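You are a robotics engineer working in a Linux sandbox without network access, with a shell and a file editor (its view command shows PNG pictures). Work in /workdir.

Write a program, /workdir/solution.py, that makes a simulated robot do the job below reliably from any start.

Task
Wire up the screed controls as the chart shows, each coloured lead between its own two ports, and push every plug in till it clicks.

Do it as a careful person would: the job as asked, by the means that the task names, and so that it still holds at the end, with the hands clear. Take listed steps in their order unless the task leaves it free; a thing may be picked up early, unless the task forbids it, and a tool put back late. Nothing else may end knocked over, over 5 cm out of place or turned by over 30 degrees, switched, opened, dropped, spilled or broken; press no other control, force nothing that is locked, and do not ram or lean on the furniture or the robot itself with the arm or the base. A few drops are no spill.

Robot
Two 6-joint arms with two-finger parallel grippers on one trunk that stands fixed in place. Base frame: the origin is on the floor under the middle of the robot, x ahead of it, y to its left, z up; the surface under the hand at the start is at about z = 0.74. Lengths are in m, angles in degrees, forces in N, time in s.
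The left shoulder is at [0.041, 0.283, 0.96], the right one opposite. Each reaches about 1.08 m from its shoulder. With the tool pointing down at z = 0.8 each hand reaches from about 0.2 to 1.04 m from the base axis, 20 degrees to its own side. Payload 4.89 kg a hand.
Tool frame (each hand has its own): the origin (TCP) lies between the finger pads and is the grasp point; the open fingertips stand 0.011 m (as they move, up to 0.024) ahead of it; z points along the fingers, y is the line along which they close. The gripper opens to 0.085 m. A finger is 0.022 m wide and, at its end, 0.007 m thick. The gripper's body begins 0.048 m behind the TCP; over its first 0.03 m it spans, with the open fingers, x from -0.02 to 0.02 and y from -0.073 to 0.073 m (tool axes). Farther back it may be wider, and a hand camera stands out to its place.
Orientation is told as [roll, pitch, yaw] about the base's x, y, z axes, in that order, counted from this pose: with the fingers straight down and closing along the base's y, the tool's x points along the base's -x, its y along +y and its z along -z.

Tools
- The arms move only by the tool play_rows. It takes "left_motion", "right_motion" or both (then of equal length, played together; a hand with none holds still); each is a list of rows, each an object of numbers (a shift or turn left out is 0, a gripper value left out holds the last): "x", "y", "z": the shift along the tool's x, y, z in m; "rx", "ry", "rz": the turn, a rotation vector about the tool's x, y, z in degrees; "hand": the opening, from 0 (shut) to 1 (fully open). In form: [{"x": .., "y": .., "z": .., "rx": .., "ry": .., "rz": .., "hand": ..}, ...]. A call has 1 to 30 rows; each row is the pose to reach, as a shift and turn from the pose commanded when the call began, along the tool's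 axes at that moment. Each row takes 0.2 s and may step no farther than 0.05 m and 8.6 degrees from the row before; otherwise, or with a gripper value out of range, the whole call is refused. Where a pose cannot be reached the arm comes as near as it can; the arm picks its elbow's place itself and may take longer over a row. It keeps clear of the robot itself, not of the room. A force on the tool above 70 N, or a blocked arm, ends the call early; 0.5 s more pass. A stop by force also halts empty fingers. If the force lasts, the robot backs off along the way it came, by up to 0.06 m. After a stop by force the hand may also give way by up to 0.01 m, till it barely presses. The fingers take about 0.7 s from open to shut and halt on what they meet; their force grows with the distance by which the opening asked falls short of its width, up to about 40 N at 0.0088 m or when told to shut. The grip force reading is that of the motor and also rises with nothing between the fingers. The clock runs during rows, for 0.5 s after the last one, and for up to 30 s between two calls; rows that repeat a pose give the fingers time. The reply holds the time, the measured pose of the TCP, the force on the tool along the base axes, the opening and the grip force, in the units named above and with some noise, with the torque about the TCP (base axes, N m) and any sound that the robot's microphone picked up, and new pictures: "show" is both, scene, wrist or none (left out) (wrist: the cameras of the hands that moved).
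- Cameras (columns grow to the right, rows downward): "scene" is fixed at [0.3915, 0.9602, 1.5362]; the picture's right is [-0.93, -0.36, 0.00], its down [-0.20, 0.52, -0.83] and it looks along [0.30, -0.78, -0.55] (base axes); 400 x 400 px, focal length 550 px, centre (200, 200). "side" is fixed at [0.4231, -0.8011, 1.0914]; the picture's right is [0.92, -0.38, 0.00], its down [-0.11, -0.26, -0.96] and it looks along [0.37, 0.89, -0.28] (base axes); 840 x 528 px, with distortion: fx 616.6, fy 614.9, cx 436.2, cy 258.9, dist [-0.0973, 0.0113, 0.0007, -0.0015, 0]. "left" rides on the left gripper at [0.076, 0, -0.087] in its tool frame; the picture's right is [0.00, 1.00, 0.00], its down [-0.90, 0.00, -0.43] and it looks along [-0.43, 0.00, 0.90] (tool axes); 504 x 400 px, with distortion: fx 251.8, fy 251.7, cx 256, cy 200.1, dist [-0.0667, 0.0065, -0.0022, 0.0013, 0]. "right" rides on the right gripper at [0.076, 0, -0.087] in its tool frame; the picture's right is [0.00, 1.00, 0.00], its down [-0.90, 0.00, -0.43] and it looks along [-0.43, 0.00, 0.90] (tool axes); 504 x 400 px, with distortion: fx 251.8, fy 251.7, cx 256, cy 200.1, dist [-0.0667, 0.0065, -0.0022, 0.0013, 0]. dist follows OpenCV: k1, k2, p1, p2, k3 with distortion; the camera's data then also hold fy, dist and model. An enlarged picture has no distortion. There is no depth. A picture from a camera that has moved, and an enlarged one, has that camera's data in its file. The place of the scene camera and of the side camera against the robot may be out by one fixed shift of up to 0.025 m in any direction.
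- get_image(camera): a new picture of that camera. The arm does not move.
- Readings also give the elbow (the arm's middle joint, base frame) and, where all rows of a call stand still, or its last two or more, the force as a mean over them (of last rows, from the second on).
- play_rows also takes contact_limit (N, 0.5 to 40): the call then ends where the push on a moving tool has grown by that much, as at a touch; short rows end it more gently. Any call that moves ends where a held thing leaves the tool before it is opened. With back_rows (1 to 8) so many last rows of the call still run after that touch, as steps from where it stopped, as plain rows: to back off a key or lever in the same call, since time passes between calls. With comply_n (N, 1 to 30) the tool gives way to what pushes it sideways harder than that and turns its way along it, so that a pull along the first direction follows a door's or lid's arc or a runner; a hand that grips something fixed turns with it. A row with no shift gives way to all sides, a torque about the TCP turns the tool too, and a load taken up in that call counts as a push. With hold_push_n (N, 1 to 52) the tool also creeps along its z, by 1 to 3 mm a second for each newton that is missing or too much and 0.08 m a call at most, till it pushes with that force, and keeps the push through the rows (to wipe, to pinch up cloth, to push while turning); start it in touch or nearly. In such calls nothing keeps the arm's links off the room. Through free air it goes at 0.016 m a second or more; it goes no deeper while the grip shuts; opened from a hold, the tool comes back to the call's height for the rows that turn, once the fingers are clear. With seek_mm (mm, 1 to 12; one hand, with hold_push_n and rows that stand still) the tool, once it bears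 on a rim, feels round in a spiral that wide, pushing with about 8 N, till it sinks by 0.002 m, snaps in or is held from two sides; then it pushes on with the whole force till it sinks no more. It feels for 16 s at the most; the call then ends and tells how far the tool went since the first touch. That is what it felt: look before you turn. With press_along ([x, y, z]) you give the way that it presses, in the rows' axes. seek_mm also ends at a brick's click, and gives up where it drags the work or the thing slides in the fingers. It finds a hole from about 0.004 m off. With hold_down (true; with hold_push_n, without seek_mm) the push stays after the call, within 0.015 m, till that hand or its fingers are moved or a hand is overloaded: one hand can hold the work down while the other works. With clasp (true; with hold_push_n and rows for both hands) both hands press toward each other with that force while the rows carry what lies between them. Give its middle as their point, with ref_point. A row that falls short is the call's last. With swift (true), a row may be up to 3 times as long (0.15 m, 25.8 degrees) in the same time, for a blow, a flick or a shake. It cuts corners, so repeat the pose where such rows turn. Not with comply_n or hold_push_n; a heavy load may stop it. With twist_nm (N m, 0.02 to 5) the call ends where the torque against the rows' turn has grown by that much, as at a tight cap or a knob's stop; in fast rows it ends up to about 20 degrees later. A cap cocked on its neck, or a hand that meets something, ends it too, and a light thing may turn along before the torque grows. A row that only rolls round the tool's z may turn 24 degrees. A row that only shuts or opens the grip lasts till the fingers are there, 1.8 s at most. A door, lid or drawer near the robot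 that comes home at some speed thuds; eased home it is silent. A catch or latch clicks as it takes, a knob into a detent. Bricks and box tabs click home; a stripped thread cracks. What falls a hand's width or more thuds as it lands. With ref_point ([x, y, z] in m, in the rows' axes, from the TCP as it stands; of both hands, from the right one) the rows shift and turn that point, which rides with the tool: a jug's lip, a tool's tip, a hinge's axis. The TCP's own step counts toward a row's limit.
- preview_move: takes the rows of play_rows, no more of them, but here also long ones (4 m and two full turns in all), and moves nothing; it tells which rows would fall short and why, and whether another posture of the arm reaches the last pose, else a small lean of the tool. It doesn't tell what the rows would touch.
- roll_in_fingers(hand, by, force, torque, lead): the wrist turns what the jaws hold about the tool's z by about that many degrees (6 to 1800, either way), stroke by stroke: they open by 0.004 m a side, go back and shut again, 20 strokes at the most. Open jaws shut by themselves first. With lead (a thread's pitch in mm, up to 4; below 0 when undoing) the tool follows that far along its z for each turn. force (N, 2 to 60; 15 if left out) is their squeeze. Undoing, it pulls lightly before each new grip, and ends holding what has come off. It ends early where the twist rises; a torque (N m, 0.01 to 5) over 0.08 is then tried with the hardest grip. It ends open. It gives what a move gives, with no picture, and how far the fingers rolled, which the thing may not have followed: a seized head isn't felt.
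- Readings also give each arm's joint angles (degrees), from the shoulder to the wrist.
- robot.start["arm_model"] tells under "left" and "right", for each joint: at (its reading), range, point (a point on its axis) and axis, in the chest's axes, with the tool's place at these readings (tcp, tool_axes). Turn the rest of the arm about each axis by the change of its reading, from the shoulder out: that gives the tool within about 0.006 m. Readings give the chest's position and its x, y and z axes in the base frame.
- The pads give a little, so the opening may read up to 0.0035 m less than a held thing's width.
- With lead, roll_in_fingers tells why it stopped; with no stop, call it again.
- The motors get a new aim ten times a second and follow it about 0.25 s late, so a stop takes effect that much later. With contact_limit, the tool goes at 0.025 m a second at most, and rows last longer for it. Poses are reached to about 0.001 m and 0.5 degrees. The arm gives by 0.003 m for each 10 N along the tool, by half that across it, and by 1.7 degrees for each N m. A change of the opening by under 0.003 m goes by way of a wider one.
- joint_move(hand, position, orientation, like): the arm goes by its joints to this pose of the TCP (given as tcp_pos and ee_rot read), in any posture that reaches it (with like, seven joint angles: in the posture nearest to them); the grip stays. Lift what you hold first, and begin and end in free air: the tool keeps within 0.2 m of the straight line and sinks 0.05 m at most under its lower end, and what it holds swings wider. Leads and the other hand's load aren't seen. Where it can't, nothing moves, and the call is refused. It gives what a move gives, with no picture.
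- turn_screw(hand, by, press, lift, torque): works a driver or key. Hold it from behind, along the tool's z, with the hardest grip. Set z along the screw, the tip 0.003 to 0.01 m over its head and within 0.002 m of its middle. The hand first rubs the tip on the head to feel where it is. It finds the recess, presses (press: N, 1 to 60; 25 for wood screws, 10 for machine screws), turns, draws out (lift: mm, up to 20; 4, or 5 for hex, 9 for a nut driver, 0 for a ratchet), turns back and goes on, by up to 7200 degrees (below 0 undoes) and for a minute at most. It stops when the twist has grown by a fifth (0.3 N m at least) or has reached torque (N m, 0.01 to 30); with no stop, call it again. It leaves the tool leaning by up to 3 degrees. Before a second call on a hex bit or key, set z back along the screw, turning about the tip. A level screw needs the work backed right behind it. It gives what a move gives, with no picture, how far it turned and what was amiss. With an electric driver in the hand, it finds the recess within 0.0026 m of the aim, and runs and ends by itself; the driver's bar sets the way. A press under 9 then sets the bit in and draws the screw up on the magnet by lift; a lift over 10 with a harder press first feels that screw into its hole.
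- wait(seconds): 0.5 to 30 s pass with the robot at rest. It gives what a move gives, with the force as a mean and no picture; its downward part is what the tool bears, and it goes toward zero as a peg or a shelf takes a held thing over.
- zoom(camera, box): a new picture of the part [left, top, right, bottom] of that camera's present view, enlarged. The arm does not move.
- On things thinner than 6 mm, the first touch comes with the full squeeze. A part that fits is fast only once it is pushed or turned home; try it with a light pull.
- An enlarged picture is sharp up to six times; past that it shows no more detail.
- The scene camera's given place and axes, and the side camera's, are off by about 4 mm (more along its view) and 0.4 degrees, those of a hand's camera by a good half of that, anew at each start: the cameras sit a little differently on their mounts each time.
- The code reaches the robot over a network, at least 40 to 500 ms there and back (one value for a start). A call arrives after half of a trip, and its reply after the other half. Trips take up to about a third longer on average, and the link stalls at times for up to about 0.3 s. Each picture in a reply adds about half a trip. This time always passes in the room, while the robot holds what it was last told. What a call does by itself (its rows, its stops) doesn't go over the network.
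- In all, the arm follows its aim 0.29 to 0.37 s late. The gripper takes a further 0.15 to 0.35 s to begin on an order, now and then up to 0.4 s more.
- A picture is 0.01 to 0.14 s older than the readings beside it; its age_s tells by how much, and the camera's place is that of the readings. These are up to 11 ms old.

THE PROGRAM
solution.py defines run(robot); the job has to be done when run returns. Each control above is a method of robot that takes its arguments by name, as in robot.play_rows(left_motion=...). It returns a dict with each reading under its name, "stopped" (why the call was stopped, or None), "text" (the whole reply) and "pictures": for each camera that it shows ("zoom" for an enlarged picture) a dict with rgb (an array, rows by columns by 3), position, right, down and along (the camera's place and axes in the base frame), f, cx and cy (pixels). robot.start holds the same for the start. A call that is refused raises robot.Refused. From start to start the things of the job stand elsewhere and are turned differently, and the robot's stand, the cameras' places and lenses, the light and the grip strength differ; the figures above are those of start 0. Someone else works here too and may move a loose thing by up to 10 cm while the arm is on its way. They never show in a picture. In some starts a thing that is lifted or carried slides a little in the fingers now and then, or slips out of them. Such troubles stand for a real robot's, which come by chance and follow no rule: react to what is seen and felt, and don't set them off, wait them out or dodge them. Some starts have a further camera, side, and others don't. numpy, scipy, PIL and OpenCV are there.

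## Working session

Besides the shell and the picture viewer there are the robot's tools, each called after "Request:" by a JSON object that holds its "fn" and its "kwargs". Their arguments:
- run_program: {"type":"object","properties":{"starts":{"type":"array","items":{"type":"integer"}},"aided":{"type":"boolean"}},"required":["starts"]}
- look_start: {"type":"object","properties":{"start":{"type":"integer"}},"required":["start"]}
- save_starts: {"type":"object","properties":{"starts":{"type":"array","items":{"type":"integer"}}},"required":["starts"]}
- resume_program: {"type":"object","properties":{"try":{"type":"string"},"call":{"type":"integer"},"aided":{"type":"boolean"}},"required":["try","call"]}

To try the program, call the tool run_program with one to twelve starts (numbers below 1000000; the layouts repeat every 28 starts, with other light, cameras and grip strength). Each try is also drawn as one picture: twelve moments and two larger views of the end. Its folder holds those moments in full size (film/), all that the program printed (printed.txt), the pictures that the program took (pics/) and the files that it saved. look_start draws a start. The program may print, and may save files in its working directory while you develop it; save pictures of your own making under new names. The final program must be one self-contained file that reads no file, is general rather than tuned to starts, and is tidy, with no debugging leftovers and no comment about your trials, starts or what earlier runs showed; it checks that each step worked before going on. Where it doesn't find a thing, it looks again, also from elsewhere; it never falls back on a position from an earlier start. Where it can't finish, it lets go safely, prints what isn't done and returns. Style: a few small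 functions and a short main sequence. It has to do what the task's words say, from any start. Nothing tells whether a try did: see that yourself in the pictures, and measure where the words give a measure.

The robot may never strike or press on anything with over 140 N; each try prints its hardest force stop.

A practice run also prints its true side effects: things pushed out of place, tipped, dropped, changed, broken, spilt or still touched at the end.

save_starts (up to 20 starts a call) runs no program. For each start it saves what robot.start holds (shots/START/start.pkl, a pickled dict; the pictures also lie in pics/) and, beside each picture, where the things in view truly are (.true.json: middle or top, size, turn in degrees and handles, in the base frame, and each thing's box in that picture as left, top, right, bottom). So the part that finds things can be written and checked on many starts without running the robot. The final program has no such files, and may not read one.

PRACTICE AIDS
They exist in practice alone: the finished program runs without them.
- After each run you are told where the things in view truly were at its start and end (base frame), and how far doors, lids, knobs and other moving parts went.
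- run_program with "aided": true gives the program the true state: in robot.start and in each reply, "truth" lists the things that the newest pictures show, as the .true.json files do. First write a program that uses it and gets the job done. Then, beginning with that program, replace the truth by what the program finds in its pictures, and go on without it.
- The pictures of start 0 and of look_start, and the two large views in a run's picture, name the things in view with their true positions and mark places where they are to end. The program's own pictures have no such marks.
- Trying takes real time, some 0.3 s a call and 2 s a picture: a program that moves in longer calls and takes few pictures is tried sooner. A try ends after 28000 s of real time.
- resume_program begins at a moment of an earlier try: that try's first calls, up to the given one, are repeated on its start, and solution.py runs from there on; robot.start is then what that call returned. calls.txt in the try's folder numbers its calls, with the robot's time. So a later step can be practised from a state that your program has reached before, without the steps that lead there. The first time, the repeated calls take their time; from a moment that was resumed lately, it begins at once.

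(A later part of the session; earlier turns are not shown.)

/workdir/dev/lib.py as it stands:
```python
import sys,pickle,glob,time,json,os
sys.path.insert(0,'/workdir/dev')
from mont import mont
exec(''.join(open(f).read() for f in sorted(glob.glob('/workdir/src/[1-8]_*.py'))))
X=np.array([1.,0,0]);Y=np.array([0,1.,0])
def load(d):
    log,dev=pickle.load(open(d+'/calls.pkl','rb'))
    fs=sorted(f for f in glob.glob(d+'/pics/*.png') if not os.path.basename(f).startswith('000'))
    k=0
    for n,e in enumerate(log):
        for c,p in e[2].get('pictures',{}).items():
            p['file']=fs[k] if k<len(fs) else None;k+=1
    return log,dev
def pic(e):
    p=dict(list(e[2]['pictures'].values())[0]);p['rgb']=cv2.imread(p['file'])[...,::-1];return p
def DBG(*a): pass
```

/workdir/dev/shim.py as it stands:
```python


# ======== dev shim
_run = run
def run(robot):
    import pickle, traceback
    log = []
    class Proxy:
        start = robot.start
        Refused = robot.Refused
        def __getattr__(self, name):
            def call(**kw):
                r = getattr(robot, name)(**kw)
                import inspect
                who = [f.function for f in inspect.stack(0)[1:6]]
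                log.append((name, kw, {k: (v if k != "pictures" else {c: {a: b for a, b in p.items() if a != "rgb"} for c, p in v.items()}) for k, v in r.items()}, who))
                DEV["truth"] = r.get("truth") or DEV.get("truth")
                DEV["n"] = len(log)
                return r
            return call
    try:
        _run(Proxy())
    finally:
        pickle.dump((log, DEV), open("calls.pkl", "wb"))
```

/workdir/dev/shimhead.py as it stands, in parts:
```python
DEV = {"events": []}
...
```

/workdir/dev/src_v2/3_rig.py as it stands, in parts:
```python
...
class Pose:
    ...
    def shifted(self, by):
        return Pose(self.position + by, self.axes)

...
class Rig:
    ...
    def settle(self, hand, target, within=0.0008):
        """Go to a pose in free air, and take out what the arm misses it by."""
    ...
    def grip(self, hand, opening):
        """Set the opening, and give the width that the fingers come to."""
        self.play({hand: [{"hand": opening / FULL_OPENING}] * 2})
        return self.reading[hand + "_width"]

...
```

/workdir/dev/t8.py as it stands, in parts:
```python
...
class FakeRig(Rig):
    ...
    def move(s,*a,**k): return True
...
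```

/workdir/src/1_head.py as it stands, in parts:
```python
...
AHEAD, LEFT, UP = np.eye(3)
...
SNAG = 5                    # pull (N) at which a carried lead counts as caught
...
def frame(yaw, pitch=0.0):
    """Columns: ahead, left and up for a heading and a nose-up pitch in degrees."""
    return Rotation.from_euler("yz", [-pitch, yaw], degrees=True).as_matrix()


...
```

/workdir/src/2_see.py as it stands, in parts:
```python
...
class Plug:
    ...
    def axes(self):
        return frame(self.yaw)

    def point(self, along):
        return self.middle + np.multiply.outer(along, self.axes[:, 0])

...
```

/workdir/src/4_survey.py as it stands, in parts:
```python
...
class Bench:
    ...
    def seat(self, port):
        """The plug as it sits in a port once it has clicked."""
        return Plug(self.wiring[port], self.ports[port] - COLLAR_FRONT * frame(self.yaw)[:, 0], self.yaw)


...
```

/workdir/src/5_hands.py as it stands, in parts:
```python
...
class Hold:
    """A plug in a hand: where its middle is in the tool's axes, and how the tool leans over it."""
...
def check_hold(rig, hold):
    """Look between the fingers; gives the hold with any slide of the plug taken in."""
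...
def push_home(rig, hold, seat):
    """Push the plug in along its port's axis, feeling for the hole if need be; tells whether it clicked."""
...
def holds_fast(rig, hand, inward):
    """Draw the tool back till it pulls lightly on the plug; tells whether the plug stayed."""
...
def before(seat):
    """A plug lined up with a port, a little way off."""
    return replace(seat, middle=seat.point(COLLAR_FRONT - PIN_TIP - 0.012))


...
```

View /workdir/runs/014_start23/film.png

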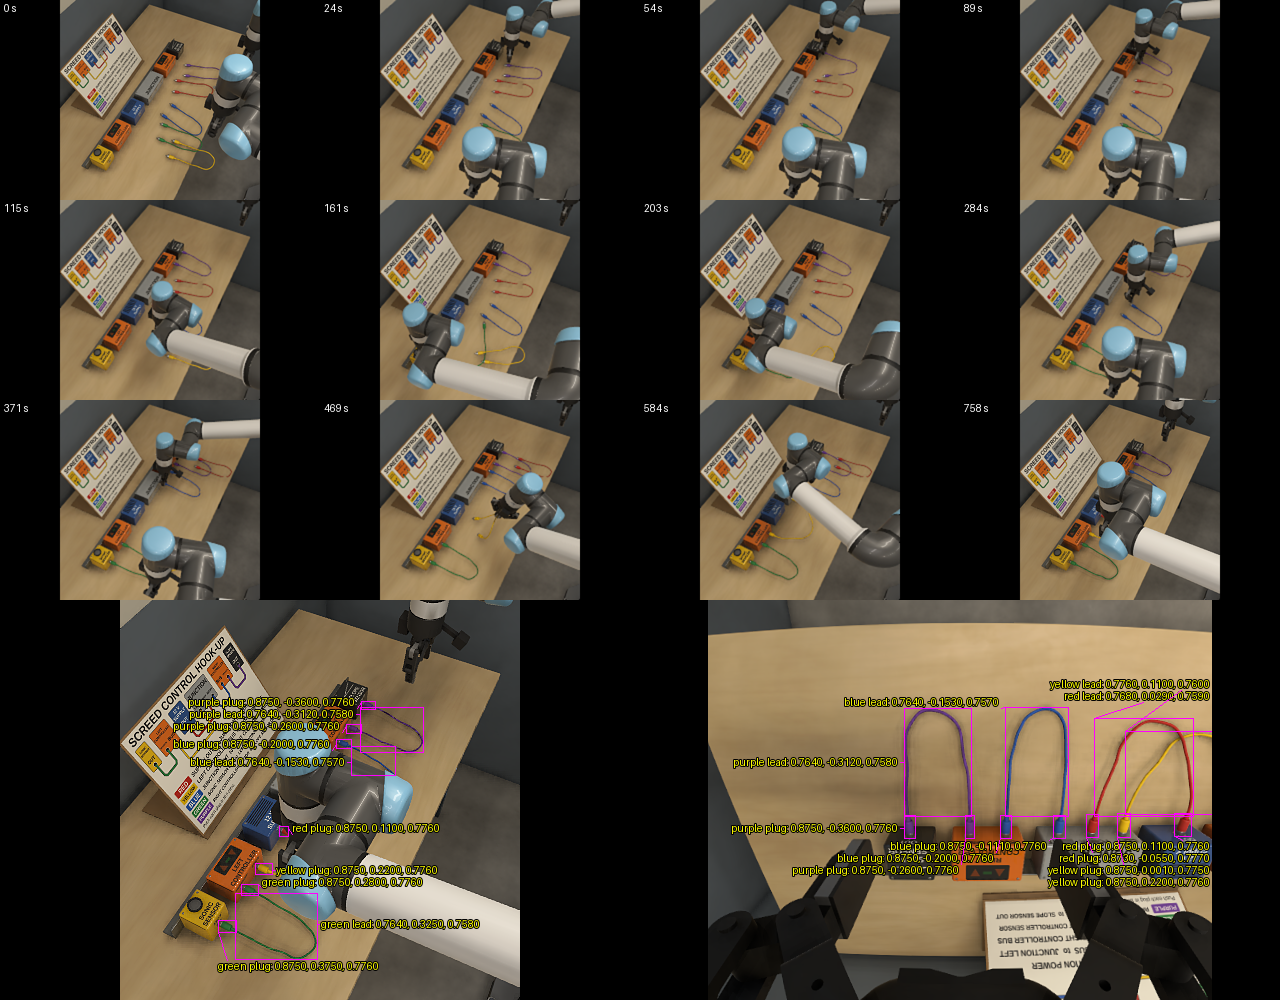

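```bash
cd /workdir && for s in 15 16 19 23; do echo == $s; grep -B4 -A2 setback runs/014_start$s/events.txt | cut -c1-260; done; tail -14 runs/014_start19/events.txt | cut -c1-200;  python3 dev/maps.py dev/a.png 014_start15:12-14 014_start16:4-6 014_start19:3-5  014_start19:11-13 014_start23:7-9
```

```text
== 15
313 t677.4 step red ready cost 5.49 relaid 0 | 2+01246789  | [770.,-535.2] y-4 s0.98 *[783.8,-591.6] y6 s0.96 -> 5
315 t682.1 spot red 70 36 3 [ 0.593 -0.576  0.748] 89
325 t696.2 pinch right [-0.4  0.   0. ] 1 0.0 0.0038
327 t740.2 laid False stopped in row 4 (right hand): the force on the tool changed by as much as was asked; the commanded pose now lies on the row's line, as far along as the tool got 0.0038 [0.592, -0.2207, 0.7643]
327 t740.2 setback the red lead was caught or lost on the way
334 t751.2 step red ready cost 0.02 relaid 1 | 2+01246789 r>b | *[770.8,-176.6] y0 s0.99 [779.8,-250.6] y6 s0.98 -> 3
336 t754.8 grasp [-3.,0.,30.,1.5] cost 0.00 sc 0.99 err [1.8,0.9,0.3] yaw 1 tilt 90
== 16
135 t237.9 step red park cost inf relaid 0 | 6+0189  | [791.6,-130.1] y12 s0.96 [811.6,-203.4] y12 s0.96 -> None
137 t243.3 spot red 70 36 3 [ 0.62  -0.204  0.747] 88
147 t258.2 pinch right [0. 0. 0.] 0 0.0 0.0035
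148 t295.1 laid False stopped in row 30 (right hand): the force on the tool changed by as much as was asked; the commanded pose now lies on the row's line, as far along as the tool got 0.0035 [0.5951, -0.3582, 0.7653]
149 t296.3 setback the red lead was caught or lost on the way
156 t307.2 step blue ready cost 0.02 relaid 0 | 6+0189 r>p | *[781.6,-21.4] y0 s0.98 [784.8,53.2] y0 s0.98 -> 7
158 t311.7 grasp [-3.,0.,30.,1.5] cost 0.00 sc 0.99 err [1.1,1.1,-0.3] yaw 1 tilt 90
== 19
94 t201.1 step red park cost inf relaid 0 | 8+89  | [759.,-117.7] y22 s0.97 [786.1,-189.] y20 s0.96 -> None
96 t206.8 spot red 70 36 3 [ 0.598 -0.216  0.748] 97
104 t220.0 pinch right [-0.8 -0.1  0. ] -3 -0.0005 0.0039
105 t258.2 laid False stopped in row 30 (right hand): the force on the tool changed by as much as was asked; the commanded pose now lies on the row's line, as far along as the tool got 0.0037 [0.5935, -0.3616, 0.7645]
105 t258.2 setback the red lead was caught or lost on the way
112 t269.8 step blue ready cost 0.02 relaid 0 | 8+89 r>p | *[788.7,-62.2] y12 s0.98 [772.5,12.1] y12 s0.96 -> 7
114 t274.6 grasp [-3.,0.,30.,1.5] cost 0.00 sc 0.98 err [1.7,-0.2,-0.3] yaw 0 tilt 90
== 23
194 t376.7 ease right -1.7705 0.0002
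201 t385.6 step yellow ready cost 4.20 relaid 0 | 4+016789 g>y r>p y>g | [664.2,304.5] y42 s0.97 *[711.3,315.9] y70 s0.97 -> 2
203 t390.6 spot yellow 70 36 3 [0.608 0.146 0.747] 162
214 t407.8 pinch left [-0.2 -0.5  0. ] 3 0.0 0.0001
214 t407.8 setback the yellow cable is not in the fingers
221 t420.0 step yellow ready cost 4.19 relaid 1 | 4+016789 g>y r>p y>g | *[711.2,316.] y72 s0.98 [665.2,305.5] y42 s0.97 -> 2
223 t424.9 spot yellow 70 35 7 [0.622 0.145 0.747] 12
307 t684.0 grasp [-3.,0.,30.,1.5] cost 0.00 sc 0.99 err [2.,-0.8,-0.3] yaw -1 tilt 89
315 t695.8 hold r lean 0 w 0.0149 slide -2.1 true [-2.,0.3,0.3] tilt 89
318 t710.7 hold r lean 0 w 0.0149 slide 0.1 true [-0.,0.,0.2] tilt 89
320 t716.2 push missing -0.2 ['snap'] F [-0.6, -1.0, 0.1] rot [-0.2, 0.4, 0.1] : the force on the tool changed by as much as
323 t720.2 ease right 0.1185 0.0001
330 t729.1 step red ready cost 3.60 relaid 0 | 1+012456789 r>b y>r | *[806.2,13.6] y16 s0.96 -> 3
332 t734.7 spot red 70 3 0 [0.768 0.003 0.748] 16
341 t749.8 pinch left [ 0.1 -0.3  0. ] 2 0.0 0.0032
350 t774.5 step red ready cost 0.00 relaid 1 | 1+012456789 r>y | *[791.,130.5] y33 s0.92 -> 3
352 t778.9 grasp [-3.,0.,30.,1.5] cost 0.00 sc 0.96 err [1.,-0.4,-0.3] yaw -2 tilt 88
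360 t790.1 hold l lean 0 w 0.0145 slide -2.5 true [-1.,0.3,0.4] tilt 88
363 t803.8 hold l lean 0 w 0.0145 slide 0.1 true [1.2,0.5,-0.2] tilt 88
365 t809.2 push missing 0.6 ['snap'] F [-0.8, 1.1, -0.3] rot [0.3, 0.3, 0.1]  the force on the tool changed by as much as 
368 t813.3 ease left 0.4995 0.0001
```

View /workdir/dev/a.png

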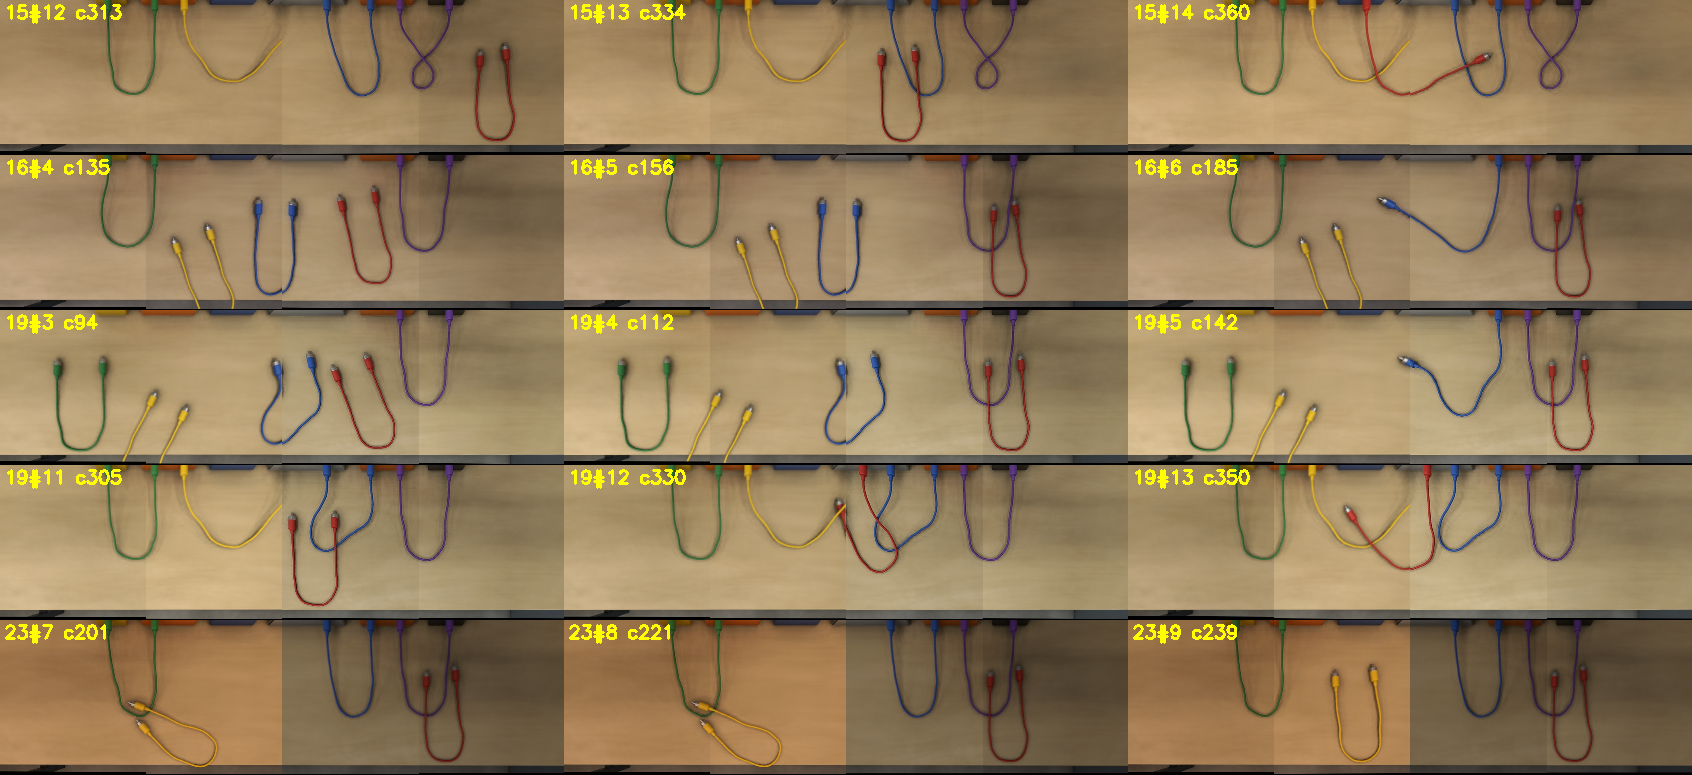

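```bash
cd /workdir && python3 - <<'E'
import pickle,glob,numpy as np
for d in sorted(glob.glob('runs/014_*')):
    log,dev=pickle.load(open(d+'/calls.pkl','rb'))
    top=dev['bench'][0][0,2]-0.036
    out=[]
    for n,e in enumerate(log):
        if e[0]=='play_rows' and e[3][1:3]==['grip','pinch']:
            h=[k for k in e[1] if 'motion' in k][0].split('_')[0]
            r=e[2]; p=log[n-1][2]
            out.append(f"{n+1}{h[0]} z{(r[h+'_tcp_pos'][2]-0.764)*1e3:.1f} F{p[h+'_force'][2]:.0f}>{r[h+'_force'][2]:.0f} w{r[h+'_width']*1e3:.1f}")
    print(d[9:],f"top{(top-0.74)*1e3:.1f}",' | '.join(out))
E
```

```text
start1 top0.2 85l z0.8 F0>-2 w4.1 | 157l z0.6 F0>-1 w4.1 | 176l z1.3 F0>-0 w3.6 | 250l z-0.9 F-0>0 w3.6
start14 top-0.8 88r z-1.1 F2>1 w3.7 | 163r z0.2 F2>-0 w3.8 | 238l z-9.7 F0>-0 w3.2 | 312l z0.6 F0>1 w3.8
start15 top0.8 29r z0.3 F0>1 w3.9 | 155l z1.2 F-0>-2 w3.7 | 177l z0.6 F0>1 w3.7 | 248l z1.3 F1>1 w3.7 | 325r z0.9 F-0>0 w3.8
start16 top-0.8 147r z0.0 F2>3 w3.5 | 281r z0.1 F-0>0 w3.1
start17 top0.6 31l z1.2 F-0>-0 w2.5 | 52r z-15.4 F0>0 w2.4 | 73r z1.2 F0>-0 w3.2 | 203l z0.9 F-0>1 w3.7 | 338r z0.1 F1>1 w3.5
start18 top0.1 90r z0.5 F-1>-0 w3.6 | 176l z-4.3 F1>-0 w2.8 | 272l z0.8 F-0>3 w3.5 | 354r z1.0 F0>0 w3.8
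start19 top0.2 85l z-15.0 F-1>1 w2.9 | 104r z0.4 F1>-0 w3.9 | 296r z1.0 F-0>1 w3.7 | 341l z0.5 F-0>0 w3.2
start20 top0.7 86l z1.0 F0>-1 w3.4 | 107r z1.5 F1>0 w3.2 | 182l z0.4 F-0>1 w3.9 | 259l z1.7 F-0>0 w3.1 | 336r z1.0 F0>-0 w3.9
start23 top-0.1 137r z0.1 F0>0 w4.0 | 214l z10.5 F0>0 w0.1 | 230l z0.2 F0>1 w3.2 | 304r z0.3 F1>-0 w3.9
start3 top-0.5 88r z0.2 F3>2 w3.3 | 108l z0.5 F0>0 w4.0 | 290l z0.5 F-0>2 w3.5
start5 top0.8 91r z1.8 F1>-0 w3.5 | 111l z1.4 F-0>-0 w4.2 | 304l z0.6 F0>0 w4.0
start6 top0.4 85l z-15.3 F0>0 w3.2 | 106r z0.7 F-0>-1 w3.6 | 184l z1.0 F-1>0 w3.7 | 315r z0.6 F-0>0 w3.9
```

```bash
cd /workdir && python3 - <<'E'
import pickle,glob,numpy as np
log,dev=pickle.load(open('runs/014_start23/calls.pkl','rb'))
for n in range(201,216):
    e=log[n];r=e[2]
    print(n+1,e[0],e[3][1:3],r.get('left_tcp_pos'),r.get('left_ee_rot'),r.get('left_force'),r.get('left_joint angles'),r.get('stopped'), e[1].get('left_motion',[{}])[-1:] and {k:round(v,4) for k,v in e[1].get('left_motion',[{}])[-1].items()})
print(log[211][2]['text'][:900])
E
```

```text
202 play_rows ['move', 'approach'] [0.6387, 0.2339, 0.9916] [-0.1, -0.1, 89.9] [-0.3, 0.0, 0.1] [5.1, 17.0, 0.0, 92.9, 109.9, 90.1, 95.0] None {'x': 0.0899, 'y': -0.0359, 'z': 0.056, 'rx': 0.0, 'ry': -0.0, 'rz': -90.0, 'hand': 0.5882}
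203 zoom ['view_lead', 'lay_out'] None None None None None {}
204 play_rows ['move', 'approach'] [0.6071, 0.1463, 0.8406] [0.1, 0.0, 161.5] [-0.8, 0.6, -0.9] [13.9, 27.7, 0.0, 102.6, 130.3, 89.9, 175.3] None {'x': 0.0884, 'y': 0.0319, 'z': 0.1505, 'rx': 0.0, 'ry': 0.0, 'rz': -72.0, 'hand': 0.5882}
205 zoom ['pinch', 'lay_out'] None None None None None {}
206 play_rows ['move', 'come_down'] [0.6078, 0.1468, 0.8406] [0.2, 0.0, 161.5] [1.0, -0.5, 0.2] [13.8, 27.8, 0.0, 102.4, 130.2, 89.8, 175.3] None {'x': 0.0, 'y': 0.0005, 'z': 0.025, 'rx': -0.0, 'ry': -0.0, 'rz': -3.0, 'hand': 0.2588}
207 play_rows ['move', 'settle'] [0.6079, 0.1468, 0.8406] [0.1, 0.0, 161.5] [0.0, -0.6, -1.0] [13.8, 27.8, 0.0, 102.5, 130.2, 89.9, 175.3] None {'x': 0.0, 'y': 0.0, 'z': 0.0, 'rx': 0.0, 'ry': -0.0, 'rz': 0.0}
208 play_rows ['move', 'settle'] [0.6083, 0.1483, 0.8321] [0.5, 0.2, 161.9] [1.0, 0.0, 0.2] [13.5, 28.4, 0.0, 103.1, 131.7, 89.5, 175.4] None {'x': 0.0003, 'y': 0.0014, 'z': 0.0262, 'rx': 0.1, 'ry': 0.0031, 'rz': -3.5}
209 play_rows ['move', 'settle'] [0.6077, 0.1493, 0.8289] [0.5, 0.2, 161.9] [1.1, 0.3, -0.1] [13.4, 28.7, 0.0, 103.3, 132.1, 89.5, 175.4] None {'x': 0.0003, 'y': 0.0028, 'z': 0.0178, 'rx': 0.5053, 'ry': -0.1864, 'rz': -3.1008}
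210 play_rows ['move', 'come_down'] [0.6083, 0.149, 0.779] [0.5, 0.2, 161.9] [-0.2, 0.2, -0.1] [13.4, 33.6, 0.0, 104.8, 138.6, 89.5, 175.4] None {'x': 0.0, 'y': 0.0, 'z': 0.05, 'rx': -0.0, 'ry': 0.0, 'rz': 0.0}
211 play_rows ['move', 'settle'] [0.6083, 0.149, 0.779] [0.5, 0.2, 161.9] [-0.2, 0.8, -0.2] [13.4, 33.6, 0.0, 104.8, 138.6, 89.5, 175.4] None {'x': 0.0, 'y': 0.0, 'z': 0.0, 'rx': 0.0, 'ry': 0.0, 'rz': 0.0}
212 play_rows ['move', 'settle'] [0.6076, 0.15, 0.7756] [0.8, -0.2, 161.9] [-0.2, 0.6, 0.2] [13.2, 33.9, 0.0, 104.8, 138.5, 89.2, 175.1] None {'x': 0.0005, 'y': 0.0035, 'z': 0.0147, 'rx': 0.5053, 'ry': -0.1864, 'rz': -3.1008}
213 play_rows ['move', 'settle'] [0.6086, 0.1506, 0.7745] [0.8, -0.2, 161.9] [0.6, -0.3, 0.4] [13.2, 34.1, 0.0, 104.7, 138.5, 89.2, 175.1] None {'x': 0.0016, 'y': 0.0042, 'z': 0.0113, 'rx': 0.7944, 'ry': 0.2216, 'rz': -3.0986}
214 play_rows ['grip', 'pinch'] [0.6087, 0.1507, 0.7745] [0.8, -0.2, 161.9] [-0.8, 0.3, 0.3] [13.2, 34.1, 0.0, 104.7, 138.5, 89.2, 175.1] None {'hand': 0.0}
215 play_rows ['grip', 'let_go'] [0.6087, 0.1507, 0.7745] [0.8, -0.2, 161.9] [0.6, 0.0, -0.3] [13.2, 34.1, 0.0, 104.7, 138.5, 89.2, 175.1] None {'hand': 0.3059}
216 play_rows ['move', 'let_go'] [0.6078, 0.1508, 0.8895] [0.8, -0.2, 161.9] [-0.1, 0.2, 0.0] [13.2, 23.5, 0.0, 100.2, 123.5, 89.2, 175.1] None {'x': -0.0004, 'y': 0.0016, 'z': -0.1153, 'rx': 0.0, 'ry': 0.0, 'rz': 0.0}
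clock: 405.2
left_tcp_pos: [0.6076, 0.15, 0.7756]
left_ee_rot: [0.8, -0.2, 161.9]
left_force: [-0.2, 0.6, 0.2]
left_wrist_torque: [0.02, -0.01, -0.01]
left_width: 0.0219
left_gripper_force: 0.0
left_joint angles: [13.2, 33.9, 0.0, 104.8, 138.5, 89.2, 175.1]
left_elbow: [0.2886, 0.3599, 1.3098]
left hand out of reach, approached as far as the arm can: row 1 (row 1: joint 6 at its end (1 is at the shoulder); short by 0.013 m and 3.0 degrees)
right_tcp_pos: [0.6182, -0.4389, 1.0459]
right_ee_rot: [0.0, 0.1, 0.1]
right_force: [-0.2, -0.6, -0.6]
right_wrist_torque: [0.0, -0.04, 0.01]
right_width: 0.0503
right_gripper_force: 0.1
right_joint angles: [-15.8, 8.3, 0.0, 95.3, 103.5, 90.0, -15.9]
right_elbow: [0.1225, -0.4308, 1.3806]
left joints allow a turn about the tool's z of: [350.0, 0.0]
chest position: [0.0001, 0.0, 0.9601]
chest axes: [[1.0, 0.0, -0.0001], [0.0, 1.0, 0.0], [0.0001, 0.0, 1.
```

```bash
cd /workdir && cat > solution.py <<'E'
def run(robot):
    def show(tag, r):
        T = robot.get_image(camera="right")["truth"]
        print(tag, r["right_tcp_pos"], r["right_force"], r["right_width"], [l for l in r["text"].splitlines() if "heard" in l],
              [(list(t["centre"]), t["yaw"], t["tilt"]) for t in T if t["name"] == "red plug" and t["centre"][1] < 0])
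    show("open", robot.play_rows(right_motion=[{"hand": 0.3}] * 2))
    show("shut", robot.play_rows(right_motion=[{"hand": 0}] * 2))
    show("push", robot.play_rows(right_motion=[{"x": -0.002 * k} for k in range(1, 6)], contact_limit=17))
    show("open", robot.play_rows(right_motion=[{"hand": 0.3}] * 2))
    show("shut", robot.play_rows(right_motion=[{"hand": 0}] * 2))
    for k in range(8):
        show("pull", robot.play_rows(right_motion=[{"x": 0.001}] * 3))
E
```

```text
(no output)
```

Request:
{"fn": "resume_program", "kwargs": {"try": "014_start23", "call": 360, "aided": true}}

```text
start 23: the program ran to its end; ended at 698 s after 26 calls; force stops 1, the hardest at 87 N; side effects: none; picture: runs/015_start23/film.png
truly, at the start (base frame, m): red lead middle [0.705, -0.179, 0.743]; red plug middle [0.802, -0.109, 0.747], turned -73.0 degrees; red plug middle [0.824, -0.182, 0.747], turned -73.0 degrees; yellow lead middle [0.563, 0.174, 0.742]; yellow plug middle [0.67, 0.227, 0.747], turned -82.0 degrees; yellow plug middle [0.68, 0.149, 0.747], turned -86.0 degrees; blue lead middle [0.674, 0.034, 0.743]; blue plug middle [0.792, 0.05, 0.747], turned -101.0 degrees; blue plug middle [0.777, -0.025, 0.747], turned -101.0 degrees; green lead middle [0.645, 0.122, 0.743]; green plug middle [0.747, 0.17, 0.747], turned -88.0 degrees; green plug middle [0.768, 0.094, 0.747], turned -87.0 degrees; purple lead middle [0.703, -0.31, 0.743]; purple plug middle [0.796, -0.235, 0.747], turned -70.0 degrees; purple plug middle [0.822, -0.306, 0.747], turned -70.0 degrees
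truly, at the end (base frame, m): red lead middle [0.665, -0.355, 0.744]; red plug middle [0.77, -0.313, 0.748], turned -91.0 degrees; red plug middle [0.785, -0.379, 0.748], turned -84.0 degrees; yellow lead middle [0.645, 0.178, 0.757]; yellow plug middle [0.602, 0.288, 0.748], turned -31.0 degrees; yellow plug middle [0.624, 0.019, 0.748], turned -23.0 degrees; blue lead middle [0.755, -0.108, 0.747]; blue plug middle [0.811, 0.039, 0.748], turned -34.0 degrees; blue plug middle [0.872, -0.199, 0.774], turned -91.0 degrees; green lead middle [0.764, 0.326, 0.758]; green plug middle [0.875, 0.375, 0.776], turned -90.0 degrees; green plug middle [0.875, 0.28, 0.776], turned -90.0 degrees; purple lead middle [0.764, -0.313, 0.758]; purple plug middle [0.875, -0.26, 0.776], turned -90.0 degrees; purple plug middle [0.875, -0.36, 0.776], turned -90.0 degrees; hook-up chart middle [1.148, -0.013, 0.878], turned -88.0 degrees
open [0.9304, -0.1236, 0.8841] [-0.3, 0.5, 0.2] 0.0263 [] [([0.77, -0.313, 0.748], -91.0, 89), ([0.785, -0.379, 0.748], -84.0, 90)]
shut [0.9304, -0.1237, 0.8841] [0.0, -0.9, 0.4] 0.0 [] [([0.77, -0.313, 0.748], -91.0, 89), ([0.785, -0.379, 0.748], -84.0, 90)]
push [0.9328, -0.1247, 0.8839] [-0.8, 0.2, 0.7] 0.0 [] [([0.77, -0.313, 0.748], -91.0, 89), ([0.785, -0.379, 0.748], -84.0, 90)]
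open [0.9329, -0.1247, 0.884] [0.0, 0.0, 0.0] 0.0259 [] [([0.77, -0.313, 0.748], -91.0, 89), ([0.785, -0.379, 0.748], -84.0, 90)]
shut [0.9329, -0.1247, 0.884] [0.8, -0.4, 0.0] 0.0003 [] [([0.77, -0.313, 0.748], -91.0, 89), ([0.785, -0.379, 0.748], -84.0, 90)]
pull [0.9318, -0.1241, 0.8839] [0.2, 0.6, 0.1] 0.0003 [] [([0.77, -0.313, 0.748], -91.0, 89), ([0.785, -0.379, 0.748], -84.0, 90)]
pull [0.9306, -0.1247, 0.8836] [0.3, -0.7, 0.3] 0.0003 [] [([0.77, -0.313, 0.748], -91.0, 89), ([0.785, -0.379, 0.748], -84.0, 90)]
pull [0.9292, -0.1243, 0.8836] [-0.7, 0.7, -0.4] 0.0003 [] [([0.77, -0.313, 0.748], -91.0, 89), ([0.785, -0.379, 0.748], -84.0, 90)]
pull [0.9293, -0.1243, 0.8836] [0.7, -0.2, -0.8] 0.0003 [] [([0.77, -0.313, 0.748], -91.0, 89), ([0.785, -0.379, 0.748], -84.0, 90)]
pull [0.9278, -0.1238, 0.8836] [-0.2, 0.2, -1.1] 0.0003 [] [([0.77, -0.313, 0.748], -91.0, 89), ([0.785, -0.379, 0.748], -84.0, 90)]
pull [0.9271, -0.1244, 0.8835] [0.5, -0.1, 0.1] 0.0003 [] [([0.77, -0.313, 0.748], -91.0, 89), ([0.785, -0.379, 0.748], -84.0, 90)]
pull [0.9258, -0.1237, 0.8838] [0.1, -0.4, 0.2] 0.0003 [] [([0.77, -0.313, 0.748], -91.0, 89), ([0.785, -0.379, 0.748], -84.0, 90)]
pull [0.9247, -0.1244, 0.8834] [-0.1, 0.1, -0.4] 0.0003 [] [([0.77, -0.313, 0.748], -91.0, 89), ([0.785, -0.379, 0.748], -84.0, 90)]
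```

```bash
cd /workdir && cat > dev/x_tilt.py <<'E'

MAX_STEPS = 2
_tilts = []
def plug_in(rig, hold, seat):
    hand = hold.hand
    if not _tilts:
        k = int(round(DEV["first"] * 1e3))
        _tilts.extend({823: [6, 10], 730: [4, 8], 745: [-6, 13]}.get(k, [5, 7]))
    tilt = _tilts.pop(0)
    def show(tag):
        T = [t for t in rig.robot.get_image(camera=hand)["truth"] if t["name"] == "purple plug" and abs(t["centre"][1] - seat.middle[1]) < 0.02]
        print(tilt, tag, rig.sounds, rig.reading[hand + "_force"][0], [(list(t["centre"]), t["yaw"], t["tilt"]) for t in T])
    rig.move({hand: [hold.pose_for(before(seat))]}, contact_limit=SNAG)
    hold = check_hold(rig, hold)
    turn = frame(0, -tilt)
    class Tilted(Hold):
        def pose_for(self, plug):
            pose, pivot = Hold.pose_for(self, plug), plug.point(0.022)
            return Pose(pivot + turn @ (pose.position - pivot), turn @ pose.axes)
    tilted = Tilted(hand, hold.colour, hold.middle, hold.lean)
    rig.settle(hand, tilted.pose_for(before(seat)))
    ok = push_home(rig, tilted, seat)
    show("pushed")
    holds_fast(rig, hand, seat.axes[:, 0])
    rig.grip(hand, 0.026)
    show("open")
    rig.settle(hand, hold.pose_for(seat).shifted(-0.002 * AHEAD))
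    rig.grip(hand, 0)
    rig.move({hand: [rig.aim[hand].shifted(0.01 * AHEAD)]}, stride=0.002, contact_limit=17)
    show("again")
    holds_fast(rig, hand, seat.axes[:, 0])
    rig.grip(hand, 0.026)
    show("open")
_run0 = run
def run(robot):
    DEV["first"] = next(t["centre"][0] for t in robot.start["truth"] if t["name"] == "purple plug")
    _run0(robot)
E
cat src/1_head.py dev/shimhead.py src/[2-8]_*.py dev/x_tilt.py dev/shim.py > solution.py
```

```text
(no output)
```

Request:
{"fn": "run_program", "kwargs": {"starts": [3,5,6], "aided": true}}

```text
start 3: the program ran to its end; ended at 147 s after 96 calls; force stops 0; side effects: none; picture: runs/016_start3/film.png
truly, at the start (base frame, m): red lead middle [0.626, -0.082, 0.743]; red plug middle [0.724, -0.015, 0.747], turned -74.0 degrees; red plug middle [0.745, -0.088, 0.747], turned -74.0 degrees; yellow lead middle [0.681, 0.369, 0.743]; yellow plug middle [0.795, 0.333, 0.747], turned -126.0 degrees; yellow plug middle [0.749, 0.272, 0.747], turned -126.0 degrees; blue lead middle [0.691, -0.019, 0.744]; blue plug middle [0.794, 0.042, 0.747], turned -78.0 degrees; blue plug middle [0.81, -0.033, 0.747], turned -78.0 degrees; green lead middle [0.641, 0.086, 0.743]; green plug middle [0.723, 0.172, 0.747], turned -63.0 degrees; green plug middle [0.758, 0.105, 0.747], turned -63.0 degrees; purple lead middle [0.714, -0.243, 0.743]; purple plug middle [0.823, -0.193, 0.747], turned -84.0 degrees; purple plug middle [0.83, -0.269, 0.747], turned -84.0 degrees
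truly, at the end (base frame, m): red lead middle [0.626, -0.082, 0.743]; red plug middle [0.724, -0.015, 0.747], turned -74.0 degrees; red plug middle [0.745, -0.088, 0.747], turned -74.0 degrees; yellow lead middle [0.681, 0.369, 0.743]; yellow plug middle [0.795, 0.333, 0.747], turned -126.0 degrees; yellow plug middle [0.749, 0.272, 0.747], turned -126.0 degrees; blue lead middle [0.691, -0.019, 0.744]; blue plug middle [0.794, 0.042, 0.747], turned -78.0 degrees; blue plug middle [0.81, -0.033, 0.747], turned -78.0 degrees; green lead middle [0.641, 0.086, 0.743]; green plug middle [0.723, 0.172, 0.747], turned -63.0 degrees; green plug middle [0.758, 0.105, 0.747], turned -63.0 degrees; purple lead middle [0.764, -0.31, 0.76]; purple plug middle [0.875, -0.26, 0.777], turned -90.0 degrees; purple plug middle [0.875, -0.36, 0.776], turned -90.0 degrees; hook-up chart middle [1.14, -0.023, 0.878], turned -91.0 degrees
6 pushed ['snap'] -2.8 [([0.874, -0.36, 0.779], -90.0, 83)]
6 open ['snap'] 0.6 [([0.874, -0.36, 0.777], -90.0, 88)]
6 again ['snap'] -2.2 [([0.875, -0.36, 0.777], -90.0, 88)]
6 open ['snap'] -0.3 [([0.875, -0.36, 0.776], -90.0, 89)]
10 pushed [] 2.0 [([0.873, -0.259, 0.78], -90.0, 78)]
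10 open [] 0.5 [([0.873, -0.259, 0.777], -90.0, 88)]
10 again ['snap'] -0.9 [([0.875, -0.26, 0.777], -90.0, 88)]
10 open ['snap'] 0.6 [([0.875, -0.26, 0.777], -90.0, 88)]
seated 2

start 5: the program ran to its end; ended at 160 s after 96 calls; force stops 0; side effects: none; picture: runs/016_start5/film.png
truly, at the start (base frame, m): red lead middle [0.727, -0.135, 0.743]; red plug middle [0.841, -0.1, 0.747], turned -92.0 degrees; red plug middle [0.839, -0.176, 0.747], turned -92.0 degrees; yellow lead middle [0.706, 0.185, 0.744]; yellow plug middle [0.818, 0.227, 0.747], turned -89.0 degrees; yellow plug middle [0.82, 0.151, 0.747], turned -88.0 degrees; blue lead middle [0.677, 0.048, 0.743]; blue plug middle [0.796, 0.047, 0.747], turned -109.0 degrees; blue plug middle [0.771, -0.025, 0.747], turned -109.0 degrees; green lead middle [0.72, 0.159, 0.743]; green plug middle [0.836, 0.192, 0.747], turned -92.0 degrees; green plug middle [0.831, 0.117, 0.747], turned -93.0 degrees; purple lead middle [0.611, -0.266, 0.743]; purple plug middle [0.73, -0.26, 0.747], turned -106.0 degrees; purple plug middle [0.709, -0.332, 0.747], turned -106.0 degrees
truly, at the end (base frame, m): red lead middle [0.727, -0.135, 0.743]; red plug middle [0.841, -0.1, 0.747], turned -92.0 degrees; red plug middle [0.839, -0.176, 0.747], turned -92.0 degrees; yellow lead middle [0.706, 0.185, 0.744]; yellow plug middle [0.818, 0.227, 0.747], turned -89.0 degrees; yellow plug middle [0.82, 0.151, 0.747], turned -88.0 degrees; blue lead middle [0.677, 0.048, 0.743]; blue plug middle [0.796, 0.047, 0.747], turned -109.0 degrees; blue plug middle [0.771, -0.025, 0.747], turned -109.0 degrees; green lead middle [0.72, 0.159, 0.743]; green plug middle [0.836, 0.192, 0.747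], turned -92.0 degrees; green plug middle [0.831, 0.117, 0.747], turned -93.0 degrees; purple lead middle [0.764, -0.31, 0.759]; purple plug middle [0.875, -0.26, 0.776], turned -90.0 degrees; purple plug middle [0.875, -0.36, 0.776], turned -90.0 degrees
4 pushed ['snap'] 0.3 [([0.875, -0.26, 0.777], -90.0, 87)]
4 open ['snap'] 0.1 [([0.874, -0.26, 0.777], -90.0, 87)]
4 again ['snap'] 0.1 [([0.875, -0.26, 0.777], -90.0, 88)]
4 open ['snap'] 0.0 [([0.875, -0.26, 0.776], -90.0, 89)]
8 pushed ['snap'] -2.6 [([0.875, -0.36, 0.778], -91.0, 85)]
8 open ['snap'] 0.5 [([0.874, -0.36, 0.777], -90.0, 87)]
8 again ['snap'] -0.8 [([0.875, -0.36, 0.776], -90.0, 89)]
8 open ['snap'] 0.8 [([0.875, -0.36, 0.776], -90.0, 89)]
seated 2

start 6: the program ran to its end; ended at 175 s after 100 calls; force stops 0; side effects: none; picture: runs/016_start6/film.png
truly, at the start (base frame, m): red lead middle [0.713, -0.186, 0.743]; red plug middle [0.827, -0.153, 0.747], turned -92.0 degrees; red plug middle [0.824, -0.228, 0.747], turned -92.0 degrees; yellow lead middle [0.685, 0.321, 0.743]; yellow plug middle [0.799, 0.355, 0.747], turned -92.0 degrees; yellow plug middle [0.797, 0.279, 0.747], turned -92.0 degrees; blue lead middle [0.693, 0.035, 0.743]; blue plug middle [0.812, 0.027, 0.747], turned -113.0 degrees; blue plug middle [0.783, -0.043, 0.747], turned -113.0 degrees; green lead middle [0.576, 0.074, 0.741]; green plug middle [0.694, 0.089, 0.747], turned -101.0 degrees; green plug middle [0.68, 0.015, 0.748], turned -101.0 degrees; purple lead middle [0.657, -0.356, 0.743]; purple plug middle [0.745, -0.276, 0.747], turned -67.0 degrees; purple plug middle [0.775, -0.346, 0.747], turned -67.0 degrees
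truly, at the end (base frame, m): red lead middle [0.713, -0.186, 0.743]; red plug middle [0.827, -0.153, 0.747], turned -92.0 degrees; red plug middle [0.824, -0.228, 0.747], turned -92.0 degrees; yellow lead middle [0.685, 0.321, 0.743]; yellow plug middle [0.799, 0.355, 0.747], turned -92.0 degrees; yellow plug middle [0.797, 0.279, 0.747], turned -92.0 degrees; blue lead middle [0.693, 0.035, 0.743]; blue plug middle [0.812, 0.027, 0.747], turned -113.0 degrees; blue plug middle [0.783, -0.043, 0.747], turned -113.0 degrees; green lead middle [0.576, 0.074, 0.741]; green plug middle [0.694, 0.089, 0.747], turned -101.0 degrees; green plug middle [0.68, 0.015, 0.748], turned -101.0 degrees; purple lead middle [0.764, -0.311, 0.756]; purple plug middle [0.875, -0.26, 0.775], turned -91.0 degrees; purple plug middle [0.874, -0.36, 0.775], turned -90.0 degrees; hook-up chart middle [1.139, 0.053, 0.878], turned -96.0 degrees
-6 pushed ['snap'] 6.6 [([0.873, -0.36, 0.774], -90.0, 97)]
-6 open ['snap'] -0.5 [([0.873, -0.36, 0.774], -90.0, 95)]
-6 again ['snap'] 1.1 [([0.874, -0.36, 0.774], -89.0, 95)]
-6 open ['snap'] -0.2 [([0.874, -0.36, 0.774], -90.0, 94)]
13 pushed [] -2.5 [([0.871, -0.26, 0.782], -86.0, 75)]
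13 open [] 0.1 [([0.87, -0.26, 0.775], -91.0, 93)]
13 again ['snap'] 0.2 [([0.875, -0.26, 0.775], -91.0, 92)]
13 open ['snap'] -0.2 [([0.875, -0.26, 0.775], -91.0, 92)]
seated 2
```

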